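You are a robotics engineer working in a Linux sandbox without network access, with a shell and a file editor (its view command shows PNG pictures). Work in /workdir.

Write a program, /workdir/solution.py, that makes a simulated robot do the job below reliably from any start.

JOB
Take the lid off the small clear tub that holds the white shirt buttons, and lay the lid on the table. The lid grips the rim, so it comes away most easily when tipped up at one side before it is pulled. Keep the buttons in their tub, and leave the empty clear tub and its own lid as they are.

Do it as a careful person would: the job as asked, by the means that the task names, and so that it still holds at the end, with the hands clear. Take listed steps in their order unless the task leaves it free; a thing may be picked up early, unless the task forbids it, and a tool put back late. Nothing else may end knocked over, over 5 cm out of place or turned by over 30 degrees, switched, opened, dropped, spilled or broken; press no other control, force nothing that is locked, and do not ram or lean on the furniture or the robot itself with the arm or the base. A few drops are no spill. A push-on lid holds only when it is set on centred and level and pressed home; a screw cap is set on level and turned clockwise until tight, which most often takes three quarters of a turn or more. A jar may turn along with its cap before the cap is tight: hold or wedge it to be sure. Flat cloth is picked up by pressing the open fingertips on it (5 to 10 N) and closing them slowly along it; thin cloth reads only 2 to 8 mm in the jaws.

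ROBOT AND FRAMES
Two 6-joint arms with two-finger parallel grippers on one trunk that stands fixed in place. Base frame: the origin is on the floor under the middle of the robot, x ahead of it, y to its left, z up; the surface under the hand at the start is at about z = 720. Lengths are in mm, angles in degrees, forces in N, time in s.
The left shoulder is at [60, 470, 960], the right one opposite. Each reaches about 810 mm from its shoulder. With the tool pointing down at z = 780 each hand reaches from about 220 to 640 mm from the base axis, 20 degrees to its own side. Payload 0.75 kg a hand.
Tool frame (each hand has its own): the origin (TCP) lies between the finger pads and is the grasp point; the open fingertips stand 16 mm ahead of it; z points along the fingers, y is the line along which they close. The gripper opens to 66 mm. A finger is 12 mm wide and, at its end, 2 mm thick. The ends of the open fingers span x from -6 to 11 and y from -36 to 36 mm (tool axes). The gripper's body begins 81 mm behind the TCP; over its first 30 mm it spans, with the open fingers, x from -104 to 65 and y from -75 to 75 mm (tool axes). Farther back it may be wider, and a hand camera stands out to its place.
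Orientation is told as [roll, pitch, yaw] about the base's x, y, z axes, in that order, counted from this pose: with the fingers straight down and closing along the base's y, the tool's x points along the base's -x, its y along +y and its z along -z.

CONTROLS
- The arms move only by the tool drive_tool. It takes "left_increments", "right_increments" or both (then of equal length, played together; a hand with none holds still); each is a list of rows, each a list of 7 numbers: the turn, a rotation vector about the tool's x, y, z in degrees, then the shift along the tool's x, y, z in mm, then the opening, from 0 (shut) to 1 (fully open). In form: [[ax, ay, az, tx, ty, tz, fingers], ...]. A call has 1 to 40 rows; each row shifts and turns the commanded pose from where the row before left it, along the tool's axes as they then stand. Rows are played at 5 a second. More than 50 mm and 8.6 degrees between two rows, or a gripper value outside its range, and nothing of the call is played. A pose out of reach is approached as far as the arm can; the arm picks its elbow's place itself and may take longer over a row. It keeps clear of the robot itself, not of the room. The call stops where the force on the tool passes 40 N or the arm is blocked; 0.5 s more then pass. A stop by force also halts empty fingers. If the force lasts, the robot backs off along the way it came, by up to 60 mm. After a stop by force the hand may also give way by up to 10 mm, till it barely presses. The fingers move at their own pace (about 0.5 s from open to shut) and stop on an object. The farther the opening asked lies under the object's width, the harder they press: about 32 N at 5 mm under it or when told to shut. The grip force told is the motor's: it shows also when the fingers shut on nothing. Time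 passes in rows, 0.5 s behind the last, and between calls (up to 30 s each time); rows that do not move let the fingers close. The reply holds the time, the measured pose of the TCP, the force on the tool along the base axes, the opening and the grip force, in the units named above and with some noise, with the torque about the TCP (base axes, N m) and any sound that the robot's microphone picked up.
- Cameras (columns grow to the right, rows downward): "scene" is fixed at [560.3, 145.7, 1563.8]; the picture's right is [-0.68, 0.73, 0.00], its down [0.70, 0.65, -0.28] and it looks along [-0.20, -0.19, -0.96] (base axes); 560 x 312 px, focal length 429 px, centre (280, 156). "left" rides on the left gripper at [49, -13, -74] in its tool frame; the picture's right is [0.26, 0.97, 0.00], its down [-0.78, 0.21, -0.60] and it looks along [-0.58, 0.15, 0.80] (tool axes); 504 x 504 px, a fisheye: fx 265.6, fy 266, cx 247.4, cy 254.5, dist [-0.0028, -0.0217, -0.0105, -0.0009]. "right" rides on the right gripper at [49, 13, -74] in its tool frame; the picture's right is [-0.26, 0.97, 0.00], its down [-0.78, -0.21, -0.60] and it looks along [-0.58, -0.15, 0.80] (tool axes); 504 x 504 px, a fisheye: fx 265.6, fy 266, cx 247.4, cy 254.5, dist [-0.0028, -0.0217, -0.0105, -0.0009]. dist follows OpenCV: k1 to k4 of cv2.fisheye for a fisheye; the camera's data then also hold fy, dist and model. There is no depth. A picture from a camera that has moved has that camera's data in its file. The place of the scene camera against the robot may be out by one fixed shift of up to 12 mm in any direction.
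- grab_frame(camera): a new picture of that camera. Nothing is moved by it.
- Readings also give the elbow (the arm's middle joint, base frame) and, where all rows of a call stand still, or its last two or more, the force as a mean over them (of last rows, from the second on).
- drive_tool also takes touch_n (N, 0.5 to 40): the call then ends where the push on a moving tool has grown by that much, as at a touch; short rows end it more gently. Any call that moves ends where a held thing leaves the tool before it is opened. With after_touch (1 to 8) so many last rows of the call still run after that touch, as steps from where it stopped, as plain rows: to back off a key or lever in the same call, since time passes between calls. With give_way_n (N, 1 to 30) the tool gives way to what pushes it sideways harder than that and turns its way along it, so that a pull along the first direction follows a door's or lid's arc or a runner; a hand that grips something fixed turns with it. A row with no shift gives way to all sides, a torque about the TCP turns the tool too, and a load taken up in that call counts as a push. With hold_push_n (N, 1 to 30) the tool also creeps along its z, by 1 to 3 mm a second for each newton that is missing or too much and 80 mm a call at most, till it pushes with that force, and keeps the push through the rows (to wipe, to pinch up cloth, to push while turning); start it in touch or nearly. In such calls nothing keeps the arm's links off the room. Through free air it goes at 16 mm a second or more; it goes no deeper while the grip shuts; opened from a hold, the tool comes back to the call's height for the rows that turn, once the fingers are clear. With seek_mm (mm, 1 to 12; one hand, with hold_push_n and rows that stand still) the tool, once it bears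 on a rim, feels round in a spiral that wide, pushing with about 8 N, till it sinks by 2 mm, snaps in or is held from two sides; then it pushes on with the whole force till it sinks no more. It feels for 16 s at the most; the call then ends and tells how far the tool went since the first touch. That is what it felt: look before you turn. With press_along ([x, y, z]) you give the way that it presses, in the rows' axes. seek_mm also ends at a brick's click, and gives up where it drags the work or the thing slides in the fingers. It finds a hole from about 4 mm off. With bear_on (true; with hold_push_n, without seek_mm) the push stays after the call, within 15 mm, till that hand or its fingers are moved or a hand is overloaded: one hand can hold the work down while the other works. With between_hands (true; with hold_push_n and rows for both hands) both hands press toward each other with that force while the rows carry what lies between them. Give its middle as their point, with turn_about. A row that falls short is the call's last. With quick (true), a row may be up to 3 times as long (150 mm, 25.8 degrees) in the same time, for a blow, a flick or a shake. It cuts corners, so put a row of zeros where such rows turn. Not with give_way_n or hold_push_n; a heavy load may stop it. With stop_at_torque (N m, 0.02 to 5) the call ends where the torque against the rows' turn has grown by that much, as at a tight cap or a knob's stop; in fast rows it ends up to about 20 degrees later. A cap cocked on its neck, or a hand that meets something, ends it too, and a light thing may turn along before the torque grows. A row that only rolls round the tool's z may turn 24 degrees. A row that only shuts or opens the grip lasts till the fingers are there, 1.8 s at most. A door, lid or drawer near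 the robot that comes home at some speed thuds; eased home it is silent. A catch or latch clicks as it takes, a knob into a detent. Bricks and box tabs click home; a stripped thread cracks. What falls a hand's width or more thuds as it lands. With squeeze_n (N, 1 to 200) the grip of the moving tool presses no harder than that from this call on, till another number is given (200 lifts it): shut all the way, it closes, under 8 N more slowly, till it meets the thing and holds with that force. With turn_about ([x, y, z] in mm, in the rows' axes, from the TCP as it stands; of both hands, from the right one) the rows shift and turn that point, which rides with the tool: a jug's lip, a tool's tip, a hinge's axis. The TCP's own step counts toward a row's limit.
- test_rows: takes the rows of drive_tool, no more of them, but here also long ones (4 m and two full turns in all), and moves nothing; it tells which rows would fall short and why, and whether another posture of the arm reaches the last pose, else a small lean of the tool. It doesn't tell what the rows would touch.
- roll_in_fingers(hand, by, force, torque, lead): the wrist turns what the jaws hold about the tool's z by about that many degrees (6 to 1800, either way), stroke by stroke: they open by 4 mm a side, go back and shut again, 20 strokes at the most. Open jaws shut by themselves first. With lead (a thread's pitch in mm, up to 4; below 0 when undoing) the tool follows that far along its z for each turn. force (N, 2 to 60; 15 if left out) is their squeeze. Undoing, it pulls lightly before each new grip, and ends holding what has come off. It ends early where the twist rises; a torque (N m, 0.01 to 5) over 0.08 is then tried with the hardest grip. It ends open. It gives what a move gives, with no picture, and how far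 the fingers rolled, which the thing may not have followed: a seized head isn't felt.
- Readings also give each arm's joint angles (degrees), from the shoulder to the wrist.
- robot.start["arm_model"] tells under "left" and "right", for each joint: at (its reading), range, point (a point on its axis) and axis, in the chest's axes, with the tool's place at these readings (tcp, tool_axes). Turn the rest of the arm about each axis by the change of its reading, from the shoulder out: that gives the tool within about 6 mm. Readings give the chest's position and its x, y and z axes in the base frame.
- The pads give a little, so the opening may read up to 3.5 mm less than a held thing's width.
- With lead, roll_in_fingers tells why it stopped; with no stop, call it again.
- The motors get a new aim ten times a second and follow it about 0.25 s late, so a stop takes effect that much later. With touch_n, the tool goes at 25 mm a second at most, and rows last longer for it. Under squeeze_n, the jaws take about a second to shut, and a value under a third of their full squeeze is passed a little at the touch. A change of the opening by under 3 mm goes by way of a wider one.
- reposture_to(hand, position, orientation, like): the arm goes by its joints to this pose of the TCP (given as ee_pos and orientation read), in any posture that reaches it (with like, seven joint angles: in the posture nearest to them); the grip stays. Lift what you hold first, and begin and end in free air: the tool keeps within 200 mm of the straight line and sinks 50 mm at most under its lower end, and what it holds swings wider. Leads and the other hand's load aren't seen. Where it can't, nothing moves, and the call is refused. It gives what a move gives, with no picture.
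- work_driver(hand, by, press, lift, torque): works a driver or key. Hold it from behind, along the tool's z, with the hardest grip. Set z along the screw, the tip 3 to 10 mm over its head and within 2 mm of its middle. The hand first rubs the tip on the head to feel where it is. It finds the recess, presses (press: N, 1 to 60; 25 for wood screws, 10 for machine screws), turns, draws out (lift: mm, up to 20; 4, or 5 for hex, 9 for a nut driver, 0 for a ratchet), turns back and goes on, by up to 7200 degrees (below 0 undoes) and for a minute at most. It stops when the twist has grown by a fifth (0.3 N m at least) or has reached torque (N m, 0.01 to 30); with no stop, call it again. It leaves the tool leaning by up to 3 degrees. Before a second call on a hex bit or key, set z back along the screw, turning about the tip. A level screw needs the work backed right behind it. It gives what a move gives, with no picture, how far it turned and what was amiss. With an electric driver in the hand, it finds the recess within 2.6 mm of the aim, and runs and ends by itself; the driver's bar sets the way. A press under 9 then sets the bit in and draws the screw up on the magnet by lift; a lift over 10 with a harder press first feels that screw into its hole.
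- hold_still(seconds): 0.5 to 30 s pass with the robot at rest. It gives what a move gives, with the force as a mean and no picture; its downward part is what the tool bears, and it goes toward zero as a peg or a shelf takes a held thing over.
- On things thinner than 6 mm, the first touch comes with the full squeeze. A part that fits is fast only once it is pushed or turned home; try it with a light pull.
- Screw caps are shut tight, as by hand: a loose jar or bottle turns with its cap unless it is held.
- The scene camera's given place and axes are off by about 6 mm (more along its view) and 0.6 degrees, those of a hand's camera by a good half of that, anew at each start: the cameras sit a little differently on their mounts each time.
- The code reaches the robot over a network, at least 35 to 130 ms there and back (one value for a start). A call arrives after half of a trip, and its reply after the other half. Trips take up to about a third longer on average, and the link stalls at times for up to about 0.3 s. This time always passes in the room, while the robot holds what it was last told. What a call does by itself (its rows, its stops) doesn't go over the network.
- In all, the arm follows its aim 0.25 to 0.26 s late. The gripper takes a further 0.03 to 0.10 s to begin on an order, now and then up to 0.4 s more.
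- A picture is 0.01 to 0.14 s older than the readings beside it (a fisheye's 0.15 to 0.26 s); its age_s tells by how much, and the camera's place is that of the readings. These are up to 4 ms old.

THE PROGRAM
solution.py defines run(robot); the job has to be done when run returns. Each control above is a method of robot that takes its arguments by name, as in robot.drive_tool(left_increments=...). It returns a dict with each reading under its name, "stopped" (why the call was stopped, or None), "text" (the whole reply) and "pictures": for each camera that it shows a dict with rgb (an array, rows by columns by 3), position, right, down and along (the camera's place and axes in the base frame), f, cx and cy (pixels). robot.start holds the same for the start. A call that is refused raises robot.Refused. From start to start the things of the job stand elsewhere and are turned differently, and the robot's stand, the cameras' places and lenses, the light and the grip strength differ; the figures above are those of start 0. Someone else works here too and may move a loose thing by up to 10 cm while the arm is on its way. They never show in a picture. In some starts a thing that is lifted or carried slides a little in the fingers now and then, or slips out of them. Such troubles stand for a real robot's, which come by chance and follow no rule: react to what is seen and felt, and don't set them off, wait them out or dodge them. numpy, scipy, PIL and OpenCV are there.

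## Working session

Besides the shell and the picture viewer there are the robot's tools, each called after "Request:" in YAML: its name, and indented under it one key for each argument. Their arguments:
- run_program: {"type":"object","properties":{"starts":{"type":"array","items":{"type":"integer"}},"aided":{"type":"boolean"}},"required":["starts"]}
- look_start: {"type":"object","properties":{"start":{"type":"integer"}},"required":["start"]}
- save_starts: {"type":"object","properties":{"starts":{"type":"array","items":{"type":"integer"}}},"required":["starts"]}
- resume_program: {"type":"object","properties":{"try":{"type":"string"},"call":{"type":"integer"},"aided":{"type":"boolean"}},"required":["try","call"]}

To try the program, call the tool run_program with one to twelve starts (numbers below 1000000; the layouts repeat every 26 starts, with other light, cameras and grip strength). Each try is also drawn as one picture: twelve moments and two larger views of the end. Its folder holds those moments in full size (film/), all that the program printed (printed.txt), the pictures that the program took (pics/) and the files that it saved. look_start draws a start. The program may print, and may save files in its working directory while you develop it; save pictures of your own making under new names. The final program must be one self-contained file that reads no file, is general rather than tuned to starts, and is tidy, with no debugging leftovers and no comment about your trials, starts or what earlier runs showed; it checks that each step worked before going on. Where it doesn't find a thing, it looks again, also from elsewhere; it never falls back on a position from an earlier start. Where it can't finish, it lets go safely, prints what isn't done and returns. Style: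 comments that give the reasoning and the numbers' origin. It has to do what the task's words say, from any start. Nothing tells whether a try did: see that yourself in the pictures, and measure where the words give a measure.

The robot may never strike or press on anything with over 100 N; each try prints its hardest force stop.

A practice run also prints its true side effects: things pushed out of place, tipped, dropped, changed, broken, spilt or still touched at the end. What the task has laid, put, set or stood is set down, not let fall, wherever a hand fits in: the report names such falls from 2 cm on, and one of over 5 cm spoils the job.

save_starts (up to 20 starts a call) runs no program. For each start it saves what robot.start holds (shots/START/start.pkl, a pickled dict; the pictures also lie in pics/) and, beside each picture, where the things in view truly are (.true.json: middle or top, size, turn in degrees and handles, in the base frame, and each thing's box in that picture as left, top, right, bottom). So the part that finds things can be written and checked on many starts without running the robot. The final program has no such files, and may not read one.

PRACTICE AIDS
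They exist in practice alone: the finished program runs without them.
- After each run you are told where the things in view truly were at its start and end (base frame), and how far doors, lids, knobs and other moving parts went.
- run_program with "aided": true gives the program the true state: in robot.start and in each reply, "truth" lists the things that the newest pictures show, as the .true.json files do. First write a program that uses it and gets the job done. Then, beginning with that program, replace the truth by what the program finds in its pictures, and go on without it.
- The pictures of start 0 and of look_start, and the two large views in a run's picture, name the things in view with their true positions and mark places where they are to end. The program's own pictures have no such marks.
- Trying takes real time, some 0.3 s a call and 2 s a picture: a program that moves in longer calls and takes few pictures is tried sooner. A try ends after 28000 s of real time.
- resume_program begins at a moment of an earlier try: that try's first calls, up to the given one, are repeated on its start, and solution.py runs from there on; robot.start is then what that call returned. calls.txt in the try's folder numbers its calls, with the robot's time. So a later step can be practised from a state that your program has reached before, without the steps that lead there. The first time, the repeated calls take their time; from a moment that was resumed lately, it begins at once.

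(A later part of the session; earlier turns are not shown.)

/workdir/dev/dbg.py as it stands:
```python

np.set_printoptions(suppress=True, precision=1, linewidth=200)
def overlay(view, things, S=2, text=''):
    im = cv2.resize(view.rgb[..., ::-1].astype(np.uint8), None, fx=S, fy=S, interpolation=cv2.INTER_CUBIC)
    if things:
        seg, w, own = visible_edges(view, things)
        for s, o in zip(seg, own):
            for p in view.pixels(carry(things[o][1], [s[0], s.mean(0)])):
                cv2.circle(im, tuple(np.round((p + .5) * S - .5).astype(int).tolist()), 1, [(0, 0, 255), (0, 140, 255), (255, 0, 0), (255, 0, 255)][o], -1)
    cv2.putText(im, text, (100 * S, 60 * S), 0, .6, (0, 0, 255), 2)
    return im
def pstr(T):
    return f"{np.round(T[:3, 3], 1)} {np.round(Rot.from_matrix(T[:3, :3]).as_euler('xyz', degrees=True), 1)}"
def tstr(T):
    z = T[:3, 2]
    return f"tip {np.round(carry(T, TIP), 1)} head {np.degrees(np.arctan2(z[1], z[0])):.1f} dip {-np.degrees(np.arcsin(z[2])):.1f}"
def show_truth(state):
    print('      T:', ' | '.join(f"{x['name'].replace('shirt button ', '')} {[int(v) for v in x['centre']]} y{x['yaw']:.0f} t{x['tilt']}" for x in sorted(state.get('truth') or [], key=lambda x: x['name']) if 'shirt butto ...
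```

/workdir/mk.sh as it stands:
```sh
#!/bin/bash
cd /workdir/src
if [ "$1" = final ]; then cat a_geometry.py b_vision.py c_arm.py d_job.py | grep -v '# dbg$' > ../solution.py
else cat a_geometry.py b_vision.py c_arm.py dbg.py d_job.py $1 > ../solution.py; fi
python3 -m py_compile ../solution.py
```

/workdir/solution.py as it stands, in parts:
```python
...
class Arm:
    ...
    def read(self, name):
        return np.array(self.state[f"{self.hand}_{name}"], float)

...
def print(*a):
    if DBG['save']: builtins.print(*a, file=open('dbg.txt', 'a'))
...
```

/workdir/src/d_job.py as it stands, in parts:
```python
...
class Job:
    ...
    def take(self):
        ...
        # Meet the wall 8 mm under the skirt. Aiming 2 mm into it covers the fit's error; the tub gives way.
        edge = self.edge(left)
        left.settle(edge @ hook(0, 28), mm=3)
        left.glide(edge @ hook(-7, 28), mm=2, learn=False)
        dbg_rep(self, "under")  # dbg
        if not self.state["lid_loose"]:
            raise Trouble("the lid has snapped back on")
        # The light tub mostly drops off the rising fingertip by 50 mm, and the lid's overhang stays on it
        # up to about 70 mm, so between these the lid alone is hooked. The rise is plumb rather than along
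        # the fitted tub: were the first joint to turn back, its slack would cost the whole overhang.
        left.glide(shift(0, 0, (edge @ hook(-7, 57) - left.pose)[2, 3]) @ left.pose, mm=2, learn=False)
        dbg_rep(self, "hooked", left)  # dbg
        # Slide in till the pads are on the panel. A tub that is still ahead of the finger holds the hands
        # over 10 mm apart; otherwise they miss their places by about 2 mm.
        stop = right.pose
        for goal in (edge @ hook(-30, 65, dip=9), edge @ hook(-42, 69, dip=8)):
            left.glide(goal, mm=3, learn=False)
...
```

Request:
resume_program:
  try: "052_start153"
  call: 62
  aided: true

```text
start 153: the program crashed; ended at 430 s after 148 calls; force stops 0; side effects: shirt button tub/cap is still touched; picture: runs/053_start153/film.png
truly, at the start (base frame, mm): shirt button tub middle [560.0, 79.0, 782.0], turned 0.0 degrees; white table top [570.0, 165.0, 720.0], turned -90.0 degrees; 12.5 mm flower button middle [505.0, 403.0, 730.0], turned 52.0 degrees; 15 mm domed button middle [485.0, 411.0, 727.0], turned -26.0 degrees; 15 mm domed button middle [499.0, 413.0, 729.0], turned 84.0 degrees; 15 mm flower button middle [495.0, 410.0, 726.0], turned 81.0 degrees; 12.5 mm button middle [508.0, 415.0, 730.0], turned -53.0 degrees; 10 mm button middle [526.0, 405.0, 731.0], turned -140.0 degrees; 15 mm button middle [498.0, 424.0, 730.0], turned 48.0 degrees; 12.5 mm domed button middle [540.0, 405.0, 734.0], turned -161.0 degrees; 10 mm button middle [486.0, 430.0, 728.0], turned -159.0 degrees; 15 mm flower button middle [515.0, 426.0, 730.0], turned 102.0 degrees; 12.5 mm button middle [520.0, 416.0, 728.0], turned -97.0 degrees; 15 mm flower button middle [531.0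, 423.0, 731.0], turned -61.0 degrees; 15 mm domed button middle [547.0, 408.0, 732.0], turned 43.0 degrees; mixed button tub middle [543.0, 433.0, 745.0], turned -93.0 degrees
truly, at the end (base frame, mm): shirt button tub middle [565.0, 64.0, 782.0], turned 2.0 degrees; white table top [570.0, 165.0, 720.0], turned -90.0 degrees; shirt button tub lid middle [571.0, 57.0, 850.0], turned -5.0 degrees; 11 mm shirt button middle [578.0, 38.0, 766.0], turned 43.0 degrees; 11 mm shirt button middle [563.0, 42.0, 766.0], turned 79.0 degrees; 11 mm shirt button middle [550.0, 40.0, 766.0], turned -4.0 degrees; 11 mm shirt button middle [566.0, 53.0, 766.0], turned 62.0 degrees; 11 mm shirt button middle [579.0, 54.0, 766.0], turned 43.0 degrees; 11 mm shirt button middle [582.0, 69.0, 766.0], turned 83.0 degrees; 11 mm shirt button middle [567.0, 70.0, 766.0], turned 52.0 degrees; 11 mm shirt button middle [553.0, 58.0, 766.0], turned -8.0 degrees; sorting tub lid middle [590.0, 80.0, 758.0], turned -90.0 degrees; 11 mm shirt button middle [554.0, 72.0, 766.0], turned -4.0 degrees; sorting tub middle [590.0, 80.0, 740.0], turned -90.0 degrees; scale middle [389.0, -260.0, 729.0], turned -87.0 degrees; floral offcut middle [873.0, 197.0, 721.0], its own corners [[888.0, 463.0, 720.0], [669.0, 377.0, 720.0], [764.0, 52.0, 727.0], [1026.0, 119.0, 720.0]], 66% lying open
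truly, parts that move: scale tare button slides from 0 (shut) to 2 (open) mm: -0 at the start, -0 to -0 on the way, -0 at the end; third left notions cabinet drawer slides from 0 (shut) to 125 (open) mm: 0 at the start, 0 to 0 on the way, 0 at the end; bottom left notions cabinet drawer slides from 0 (shut) to 125 (open) mm: 0 at the start, 0 to 0 on the way, 0 at the end
Traceback (most recent call last):
  File "solution.py", line 1135, in run
    _run(robot)
    ~~~~^^^^^^^
  File "solution.py", line 1111, in run
    if job.worked(job.remove_lid):
       ~~~~~~~~~~^^^^^^^^^^^^^^^^
  File "solution.py", line 786, in worked
    step(*args)
    ~~~~^^^^^^^
  File "solution.py", line 1100, in remove_lid
    self.lay()
    ~~~~~~~~^^
  File "solution.py", line 1045, in lay
    offset = self.free_spot()
  File "solution.py", line 1039, in free_spot
    self.spots.remove(spot)
    ^^^^^^^^^^^^^^^^^
AttributeError: 'numpy.ndarray' object has no attribute 'remove'
```

```bash
cd /workdir && sed -n 140,200p src/b_vision.py; cat dev/h3.py; cat dev/hang.py
```

```text
def fit_things(view, things, spread):
    def outline(x):
        segments, weights, owners = visible_edges(view, things(x))

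        def place(x):
            T = np.array([pose for _, pose in things(x)])[owners]
            return view.pixels(segments @ T[:, :3, :3].transpose(0, 2, 1) + T[:, None, :3, 3])
        return place, weights
    return search_edges(view, outline, spread, count=int(2 * spread[0]))


def fit_stack(view, stack, whole, tub, lid):
    """Fit the stack, given the spreads of the whole, of the tub on it and of the lid on the tub."""
    def posed(x):
        error = motion_of(x[:6], stack.tub[:3, 3])
        slide = error @ stack.tub @ motion_of(x[6:12], (0, 0, TUB_HEIGHT / 2)) @ inv(stack.tub)
        return Stack(error @ stack.lower, slide @ stack.tub,
                     None if stack.lid is None else slide @ stack.lid @ motion_of(x[12:], (0, 0, LID_TOP)))
    match, x = fit_things(view, lambda x: posed(x).things(), np.r_[whole, tub, lid])
    dbg_fit(view, stack, (whole, tub, lid), posed(x), match)  # dbg
    return match, posed(x)


def shows_lid(view, lid, spread):
    """Whether there is a lid by itself at about this pose."""
    def things(x):
        return [("lid", lid @ motion_of(x, (0, 0, LID_TOP)))]
    match, x = fit_things(view, things, spread)  # dbg
    dbg_pic(view, things(x)); print("! laid", round(match, 2), x)  # dbg
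    return match > SURE_MATCH  # dbg
    return fit_things(view, things, spread)[0] > SURE_MATCH


# ----------------------------------------------------------------------------- searching the table

CELL = 2.0  # mm: about one pixel of the scene camera
YAWS = np.arange(-90, 90, 5)


def grid(xs, ys, z=0.0):
    cells = np.meshgrid(np.arange(*xs, CELL), np.arange(*ys, CELL), [z], indexing="ij")
    return np.stack(cells, -1)[:, :, 0]


def top_view(view, points):
    """The colours at a grid of points, and which of the points are in the picture."""
    pixels = view.pixels(points)
    seen = cv2.erode(sample(view.usable, pixels), np.ones((3, 3))) > 0.99
    return sample(cv2.GaussianBlur(view.rgb, None, 0.7), pixels), seen


def edge_field(colour, seen):
    """Edges as complex numbers of size 0 to 1. Their angle is doubled, so that it does not matter
    which side is the lighter."""
    gx, gy = np.gradient(colour, axis=(0, 1))
    doubled = ((gx + 1j * gy) ** 2).mean(-1)
    return seen * doubled / (np.abs(doubled) + 2.5 ** 2)  # 2.5 grey levels a cell is just above the grain


_run = run
def run(robot):
    global Job
    job = dbg_restore(robot, KEEP)
    job.retreat()
    Job = lambda robot: job
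    _run(robot)
import sys,time,os,re; sys.path.insert(0,'/workdir/dev')
import mo
from mo import *
from multiprocessing import Pool
def judge(view,stack,z):
    q=int(np.round((-10-yaw_of(stack.tub))/90)); length=116
    edge=stack.tub@turn([0,0,90*q])@shift(0,length/2,0)
    ang=np.degrees((z-LID_LOW)/length)
    about=lambda y,h: edge@turn([ang,0,0],(0,y,h))@inv(edge)
    A=about(-length,RIM_Z)
    guesses=[stack._replace(lid=A@stack.lid),Stack(stack.lower,A@stack.tub,A@stack.lid)]
    return [fit_stack(view,g,loose(2,1),sliding(4,2),loose(3,2))[0] for g in guesses]
def one(a):
    png,sfile,z,t=a
    keep=eval(open(sfile).read())['left']
    v,tool=load(png); v.pose=tool@np.array(keep['mount']); mask_fingers(v,tool,30)
    t0=time.process_time()
    m=judge(v,Stack(*map(np.array,keep['stack'])),z)
    return png.split('/')[-3],z,t,m,time.process_time()-t0
jobs=[]
for d in sorted(glob.glob('/workdir/runs/05[12]_*')):
    L=open(d+'/dbg.txt').read().splitlines(); ev=[]; t=None
    for i,l in enumerate(L):
        if l.startswith('* z') or l.startswith('* hooked'):
            T=[x for x in L[i:i+4] if 'T:' in x]
            t=re.findall(r' t(\d+)',T[0])[:2] if T else t
            ev.append((57 if 'hooked' in l else int(l.split()[1][1:]),l.split()[2],t))
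    pngs=sorted(glob.glob(d+'/pics/*_left.png'))[-len(ev):]
    jobs+=[(p,f'{d}/s_{tm}.txt',z,t) for p,(z,tm,t) in zip(pngs,ev) if z<=69]
with Pool(os.cpu_count()) as p: R=p.map(one,jobs)
last=None
for n,z,t,m,dt in R:
    if n!=last: print('\n'+n,end=' ')
    last=n; print(f'| z{z} {t[0]}/{t[1]} {m[0]:.2f} {m[1]:.2f}{" HANG" if m[1]>m[0] else ""}',end=' ')
print(np.mean([r[-1] for r in R]))
```

```bash
cd /workdir && cat src/dbg.py; grep -E "Setback|jam|heard|^\* (hooked|nudged|pinched|under)" runs/053_start153/dbg.txt | cut -c1-200 | head -40; python3 dev/rise.py '050_*'; python3 dev/rise.py '046_*'
```

```text
import pickle, time
np.set_printoptions(suppress=True, precision=1, linewidth=200)
DBG = {'n': 0, 'state': {}, 'save': True}
import builtins
def print(*a):
    if DBG['save']: builtins.print(*a, file=open('dbg.txt', 'a'))
def overlay(view, things, S=2):
    im = cv2.resize(view.rgb[..., ::-1].astype(np.uint8), None, fx=S, fy=S, interpolation=cv2.INTER_CUBIC)
    if things:
        seg, w, own = visible_edges(view, things)
        for s, o in zip(seg, own):
            for p in view.pixels(carry(things[o][1], [s[0], s.mean(0)])):
                cv2.circle(im, tuple(np.round((p + .5) * S - .5).astype(int).tolist()), 2, [(0, 0, 255), (0, 140, 255), (255, 0, 0), (255, 0, 255)][o], -1)
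    return im
def pstr(T):
    return "(%.1f %.1f %.1f; %.1f %.1f %.1f)" % (*T[:3, 3], *Rot.from_matrix(T[:3, :3]).as_euler('xyz', degrees=True))
def truth():
    return ' | '.join(f"{x['name'].replace('shirt button ', '').replace('sorting tub', 'S').replace('tub lid', 'lid')} {' '.join(str(int(v)) for v in x['centre'])} y{x['yaw']:.0f} t{x['tilt']}" for x in sorted(DBG['state'].get('truth') or [], key=lambda x: x['name']) if 'shirt button tub' in x['name'] or 'sorting' in x['name'])
def dbg_text(reply):
    for line in reply["text"].split("\n"):
        if 'heard' in line or 'stop' in line and not line.startswith('stops so far') or 'short' in line or 'left the' in line: print("    >>", line[:200])
def dbg_pic(view, things=None):
    DBG['n'] += 1
    if DBG['save']: cv2.imwrite(f"v{DBG['n']:02d}.jpg", overlay(view, things))
    t = truth()
    if t != DBG.get('t'): print('      T:', t)
    DBG['t'] = t
def dbg_fit(view, stack, spreads, new, q):
    if not DBG['save']: return
    print(f"fit{DBG['n'] + 1} q{q:.2f}", pstr(new.tub), 'in lo', pstr(inv(new.lower) @ new.tub), '' if new.lid is None or not any(spreads[2]) else 'lid ' + pstr(inv(new.tub) @ new.lid @ shift(0, 0, 38.5)))
    dbg_pic(view, new.things())
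    pickle.dump(dict(lens={k: v for k, v in view.lens.items() if k != 'rgb'}, png=cv2.imencode('.png', view.rgb.astype(np.uint8))[1].tobytes(), pose=view.pose.tolist(), usable=cv2.imencode('.png', view.usable.astype(np.uint8))[1].tobytes(), stack=[p if p is None else p.tolist() for p in stack], new=[p if p is None else p.tolist() for p in new], spreads=spreads, q=float(q), truth=DBG['state'].get('truth')), open(f"f{DBG['n']:02d}.pkl", 'wb'))
def dbg_rep(job, tag, look=None):
    out = [tag, DBG['state'].get('time')]
    for a in (job.left, job.right):
        if a.stack is None: continue
        g = float(a.read('opening')) / 2
        out += [a.hand[0].upper(), carry(inv(a.stack.tub) @ a.pose, [[-1.35, y, 16] for y in (g, -g)]).ravel(), 'F', a.read('force').round(), 'g', a.read('opening'), a.read('grip_force')]
    print('*', *out)
    plain = lambda v: v.tolist() if isinstance(v, np.ndarray) else tuple(map(plain, v)) if isinstance(v, tuple) else v
    keep = {a.hand: {k: plain(getattr(a, k)) for k in ('force', 'lag', 'command', 'gap', 'mount', 'stack', 'rest')} for a in (job.left, job.right)}
    keep['job'] = {k: plain(v) for k, v in vars(job).items() if k not in ('robot', 'state', 'left', 'right')}
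    keep['loose'] = DBG['state']['lid_loose']
    keep['model'] = DBG['state']['arm_model']
    open(f"s_{DBG['state']['time']:.1f}.txt", 'w').write(repr(keep))
    if look and DBG['state'].get('truth'): dbg_pic(look.look())
def dbg_restore(robot, keep):
    robot.start['arm_model'] = keep['model']
    job = Job(robot)
    arr = lambda v: np.array(v) if isinstance(v, list) else Stack(*map(arr, v)) if isinstance(v, tuple) else v
    for o, d in ((job.left, keep['left']), (job.right, keep['right']), (job, keep['job'])):
        for k, v in d.items(): setattr(o, k, arr(v))
    job.state['lid_loose'] = keep['loose']
    return job
* nudged 176.9 L [ 36.1  93.7  31.4 -29.8  93.9  31. ] F [-4.  1.  3.] g 65.9 0.0 R [ -2.6 -55.5  34.1   4.9 -58.5  43. ] F [-11. -13.   8.] g 12.0 0.1
* under 200.1 L [ 5.8 52.6 29.6  5.9 46.6 59. ] F [-8.  5.  7.] g 30.0 0.0 R [ -3.2 -68.   36.8   4.2 -70.9  45.8] F [ 1.  2. -2.] g 12.0 0.1
* hooked 203.7 L [ 4.  50.3 56.7  4.1 44.3 86.1] F [ 19.  -6. -12.] g 30.0 0.1 R [ -3.  -68.1  36.9   4.4 -71.   45.9] F [ 1.  0. -1.] g 12.0 0.1
jam -0.5
jam 0.8
* pinched 213.3 L [ 4.3 16.4 75.2  4.3 16.4 75.2] F [-16.   6.   9.] g 0.0 1.1 R [ -3.8 -84.4  45.6   3.6 -87.3  54.6] F [ 12.  10. -12.] g 12.0 0.0
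Setback: the finger missed the lid
* nudged 285.4 L [ 42.2  99.2  29.5 -23.5 103.4  31.8] F [-4.  1.  3.] g 65.9 0.0 R [ -2.8 -55.9  34.1   4.7 -58.8  43. ] F [-13. -12.   8.] g 12.0 0.8
* under 311.1 L [ 4.7 52.  28.   4.8 45.8 57.3] F [-14.   6.   8.] g 30.0 0.0 R [ -3.6 -66.4  37.5   3.8 -69.2  46.5] F [ 0.  1. -1.] g 12.0 0.1
* hooked 314.9 L [ 3.8 50.7 56.7  4.  44.5 86.1] F [ 17.  -4. -12.] g 30.0 0.0 R [ -3.4 -66.7  37.7   4.  -69.5  46.7] F [ 0.  1. -3.] g 12.0 0.0
jam -0.4
jam 0.3
* pinched 324.4 L [ 6.9 16.1 74.7  6.9 16.1 74.7] F [-9.  3.  6.] g 0.0 5.9 R [ -2.9 -84.6  45.7   4.6 -87.5  54.6] F [ 12.  10. -11.] g 12.0 0.1
Setback: the finger missed the lid
* nudged 391.3 L [ 34.9  96.6  31.1 -31.   96.9  32. ] F [-4.  1.  3.] g 65.9 0.1 R [ -4.6 -54.5  35.5   2.9 -57.5  44.4] F [-12. -12.   9.] g 12.0 0.0
* under 413.2 L [ 5.8 53.1 27.7  6.  46.9 56.8] F [-20.   8.  10.] g 29.8 0.0 R [ -2.8 -67.7  38.    4.6 -70.6  46.9] F [ 0.  0. -0.] g 12.0 0.0
* hooked 417.1 L [ 4.8 51.3 53.5  5.1 45.1 82.6] F [ 19.  -4. -12.] g 29.8 0.2 R [ -2.7 -67.7  38.2   4.8 -70.6  47.1] F [ 0.  1. -1.] g 12.0 0.1
jam 0.0
jam -1.3
* pinched 426.8 L [ 6.5 15.9 72.9  6.5 15.6 75. ] F [ 6. -2.  2.] g 2.1 12.1 R [ -1.9 -82.8  45.2   5.5 -85.6  54.2] F [ 12.  11. -12.] g 12.0 0.1
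050_start176 z0 17,18 rise 8,9 15,13 16,17 pop@12 16,11 F11,-11 jam -0.1 jam 0.5 pinch 2.2 laid 0.46 [11.7 -6.5 
     q 37 19 45 36 39 36 36 37 29 31 32 36 34
050_start177 z0 18,16 rise 7,6 18,9 20,9 pop@20 21,4 F11,-14 jam 0.3 jam 0.7 pinch 1.6 laid 0.38 [17.3 -3.9 
     q 42 22 53 35 38 46 39 32 34 35 44 46 32
050_start178 z0 16,17 rise 4,8 9,16 11,20 pop@20 10,16 F8,-14 jam 1.0 jam 0.3 pinch 2.2 laid 0.44 [-0.6 0.7 
     q 46 19 21 22 51 35 40 48 36 32 39 35 49 47 35
050_start179 z0 17,18 rise 6,6 14,11 16,13 pop@12 16,8 F14,-11 jam 0.6 jam 0.4 pinch 2.2 laid 0.48 [2.1 4.3 
     q 44 16 23 27 20 44 31 35 37 30 31 37 36 45 46 29
050_start180 z0 17,17 rise 5,5 12,10 14,13 pop@20 14,8 F14,-16 jam -0.3 jam 0.1 pinch 1.8 laid 0.42 [3.8 1.3 
     q 39 19 20 22 48 29 38 41 39 33 33 41 46 38 32
050_start181 z0 16,21 rise 11,6 12,13 12,20 pop@20 11,15 F12,-12 jam -0.8 jam 0.3 pinch 2.3 laid 0.42 [2.8 2.5 
     q 42 22 24 46 36 37 41 36 32 33 33 42 44 34
050_start182 z0 19,17 rise 4,5 9,13 10,16 pop@16 9,11 F9,-17 jam -0.3 jam 0.3 pinch 2.0 laid 0.29 [10.2 -6.5 
     q 40 20 45 32 39 32 33 34 34 36 41 46 31
050_start183 z0 15,15 rise 8,8 14,15 16,19 pop@20 16,13 F12,-15 jam 1.9 jam 1.2 pinch 1.5 laid 0.36 [19.6 -7.5 
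     q 40 24 45 34 35 41 40 36 35 38 42 39 29
050_start184 z0 18,18 rise 4,5 12,11 15,13 pop@16 15,8 F12,-14 jam 0.4 jam 0.1 pinch 2.6 laid 0.43 [-3.2 -6.9 
     q 42 31 22 19 23 49 32 38 44 38 39 33 38 36 36 33
050_start185 z0 15,17 rise 6,5 15,10 15,14 pop@16 17,8 F12,-14 jam 20.5 Setback: the tub came along with the lid jam -1.2 jam -0.2 pinch 1.8 laid 0.42 [6.5 -4. 
     q 33 22 21 25 16 37 33 39 27 29 39 35 34 38 42 41 32 25 29 30 38 35 34 42 42 36
050_start186 z0 16,17 rise 6,6 12,13 14,14 pop@20 15,9 F12,-12 jam -0.8 jam -0.5 pinch 2.4 laid 0.39 [-9.8 -4.8 
     q 39 15 16 13 41 34 37 34 35 37 35 35 43 45 32
050_start187 z0 18,17 rise 9,7 14,13 14,15 pop@12 15,9 F10,-9 jam 1.7 jam 1.4 pinch 2.2 laid 0.39 [-5. 9.1 
     q 46 18 45 36 41 43 38 34 41 40 52 49 33
046_start164 z0 16,19 rise 5,8 12,14 12,16 pop@12 12,11 F8,-13 jam 0.3 jam 1.2 pinch 3.0 laid 0.47 [-6. -24.8 
     q 26 25 32 23 49 33 40 45 41 32 38 40 45 42 38
046_start165 z0 15,18 rise 6,8 13,15 14,17 pop@12 15,12 F12,-15 jam 0.1 jam 0.7 pinch 1.8 laid 0.41 [ 4. 
     q 40 27 23 44 38 40 40 31 30 37 39 43 39 36
046_start166 z0 17,17 rise >> heard: snap 6,6 13,14 14,17 pop@16 15,11 F13,-8 jam 14.4 Setback: the tub came along with the lid jam -1.1 jam 0.0 pinch 2.0 laid 0.33 [5.7 -6.4 
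     q 39 21 46 37 35 38 31 31 37 34 36 29 32 25 20 24 20 23 29 24 25 27 32 35 37 25 24 23 30 34
046_start167 z0 17,16 rise 6,7 11,14 12,17 pop@16 13,13 F13,-17 jam -0.1 jam -0.1 pinch 2.0 laid 0.39 [7.4 -7.7 
     q 38 29 38 22 36 29 34 35 31 30 33 29 46 42 31
046_start168 z0 15,16 rise 9,4 15,8 16,11 pop@12 16,4 F8,-11 jam -0.1 jam 0.1 pinch 2.5 laid 0.38 [-4.2 -7.1 
     q 40 17 49 34 33 45 37 33 32 33 41 45 39
046_start169 z0 17,19 rise 5,8 11,15 12,19 pop@12 12,14 F11,-9 jam 0.7 jam 0.5 pinch 1.9 laid 0.43 [5.4 -4. 
     q 38 26 51 33 36 44 37 37 37 32 46 40 33
046_start170 z0 17,17 rise 6,7 12,14 12,16 pop@12 12,12 F11,-16 jam 0.5 jam 0.4 pinch 2.7 laid 0.43 [-5.7 0.9 
     q 40 23 45 32 37 41 38 39 34 36 42 37 30
046_start171 z0 16,17 rise 5,9 12,18 11,20 pop@16 12,15 F12,-14 jam -1.1 jam -1.3 pinch 2.2 laid 0.5 [-3.7 -1.5 
     q 40 33 23 23 42 35 34 43 36 35 34 34 47 43 30
046_start172 z0 16,18 rise 2,4 12,13 12,15 pop@24 12,10 F13,-14 jam -0.2 jam 0.7 pinch 1.7 laid 0.44 [7.3 -1.4 
     q 36 21 20 18 42 36 38 39 37 34 34 35 48 44 31
046_start173 z0 15,19 rise 7,8 12,17 14,21 pop@24 13,15 F14,-12 jam -0.0 jam 0.2 pinch 3.0 laid 0.45 [ 0.7 
     q 41 22 19 19 44 35 37 36 35 35 36 33 42 39 34
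046_start174 z0 19,18 rise 4,6 13,13 14,16 pop@12 14,11 F10,-15 jam 0.8 jam 1.3 pinch 2.3 laid 0.45 [10.2 6.8 
     q 38 21 47 35 39 39 33 38 34 35 44 41 33
046_start175 z0 16,18 rise 5,8 11,15 11,17 pop@12 11,11 F9,-14 jam -0.2 jam 1.1 pinch 1.9 laid 0.45 [2.6 -3.5 
     q 42 21 45 35 39 34 37 30 39 37 42 44 33
```

```bash
cd /workdir && python3 - <<'E'
p='src/d_job.py'; s=open(p).read()
a="# up to about 70 mm, so between these"
assert a in s
s=s.replace(a,"# up to about 63 mm, so between these")
open(p,'w').write(s)
E
./mk.sh final; wc -l solution.py; awk 'length>110{print FILENAME": "FNR": "length}' solution.py; grep -n -i -E "dbg|truth|pickle|open\(|imwrite|trial|start [0-9]|earlier run|TODO" solution.py; grep -n "print(" solution.py; python3 -m pyflakes solution.py 2>&1 | head; python3 - <<'E'
import ast,re
src=open('/workdir/solution.py').read(); t=ast.parse(src)
names=[n.name for n in ast.walk(t) if isinstance(n,(ast.FunctionDef,ast.ClassDef))]+[x.id for n in t.body if isinstance(n,ast.Assign) for x in ast.walk(n.targets[0]) if isinstance(x,ast.Name)]
print('unused:',[n for n in names if len(re.findall(r'\b'+n+r'\b',src))<2])
E
```

```text
1037 solution.py
723:            print(f"Setback: {trouble}")
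1037:    print("Not done: " + "; ".join(undone) + "." if undone else "Done: the lid lies on the table.")
python3.13: No module named pyflakes
unused: ['run']
```

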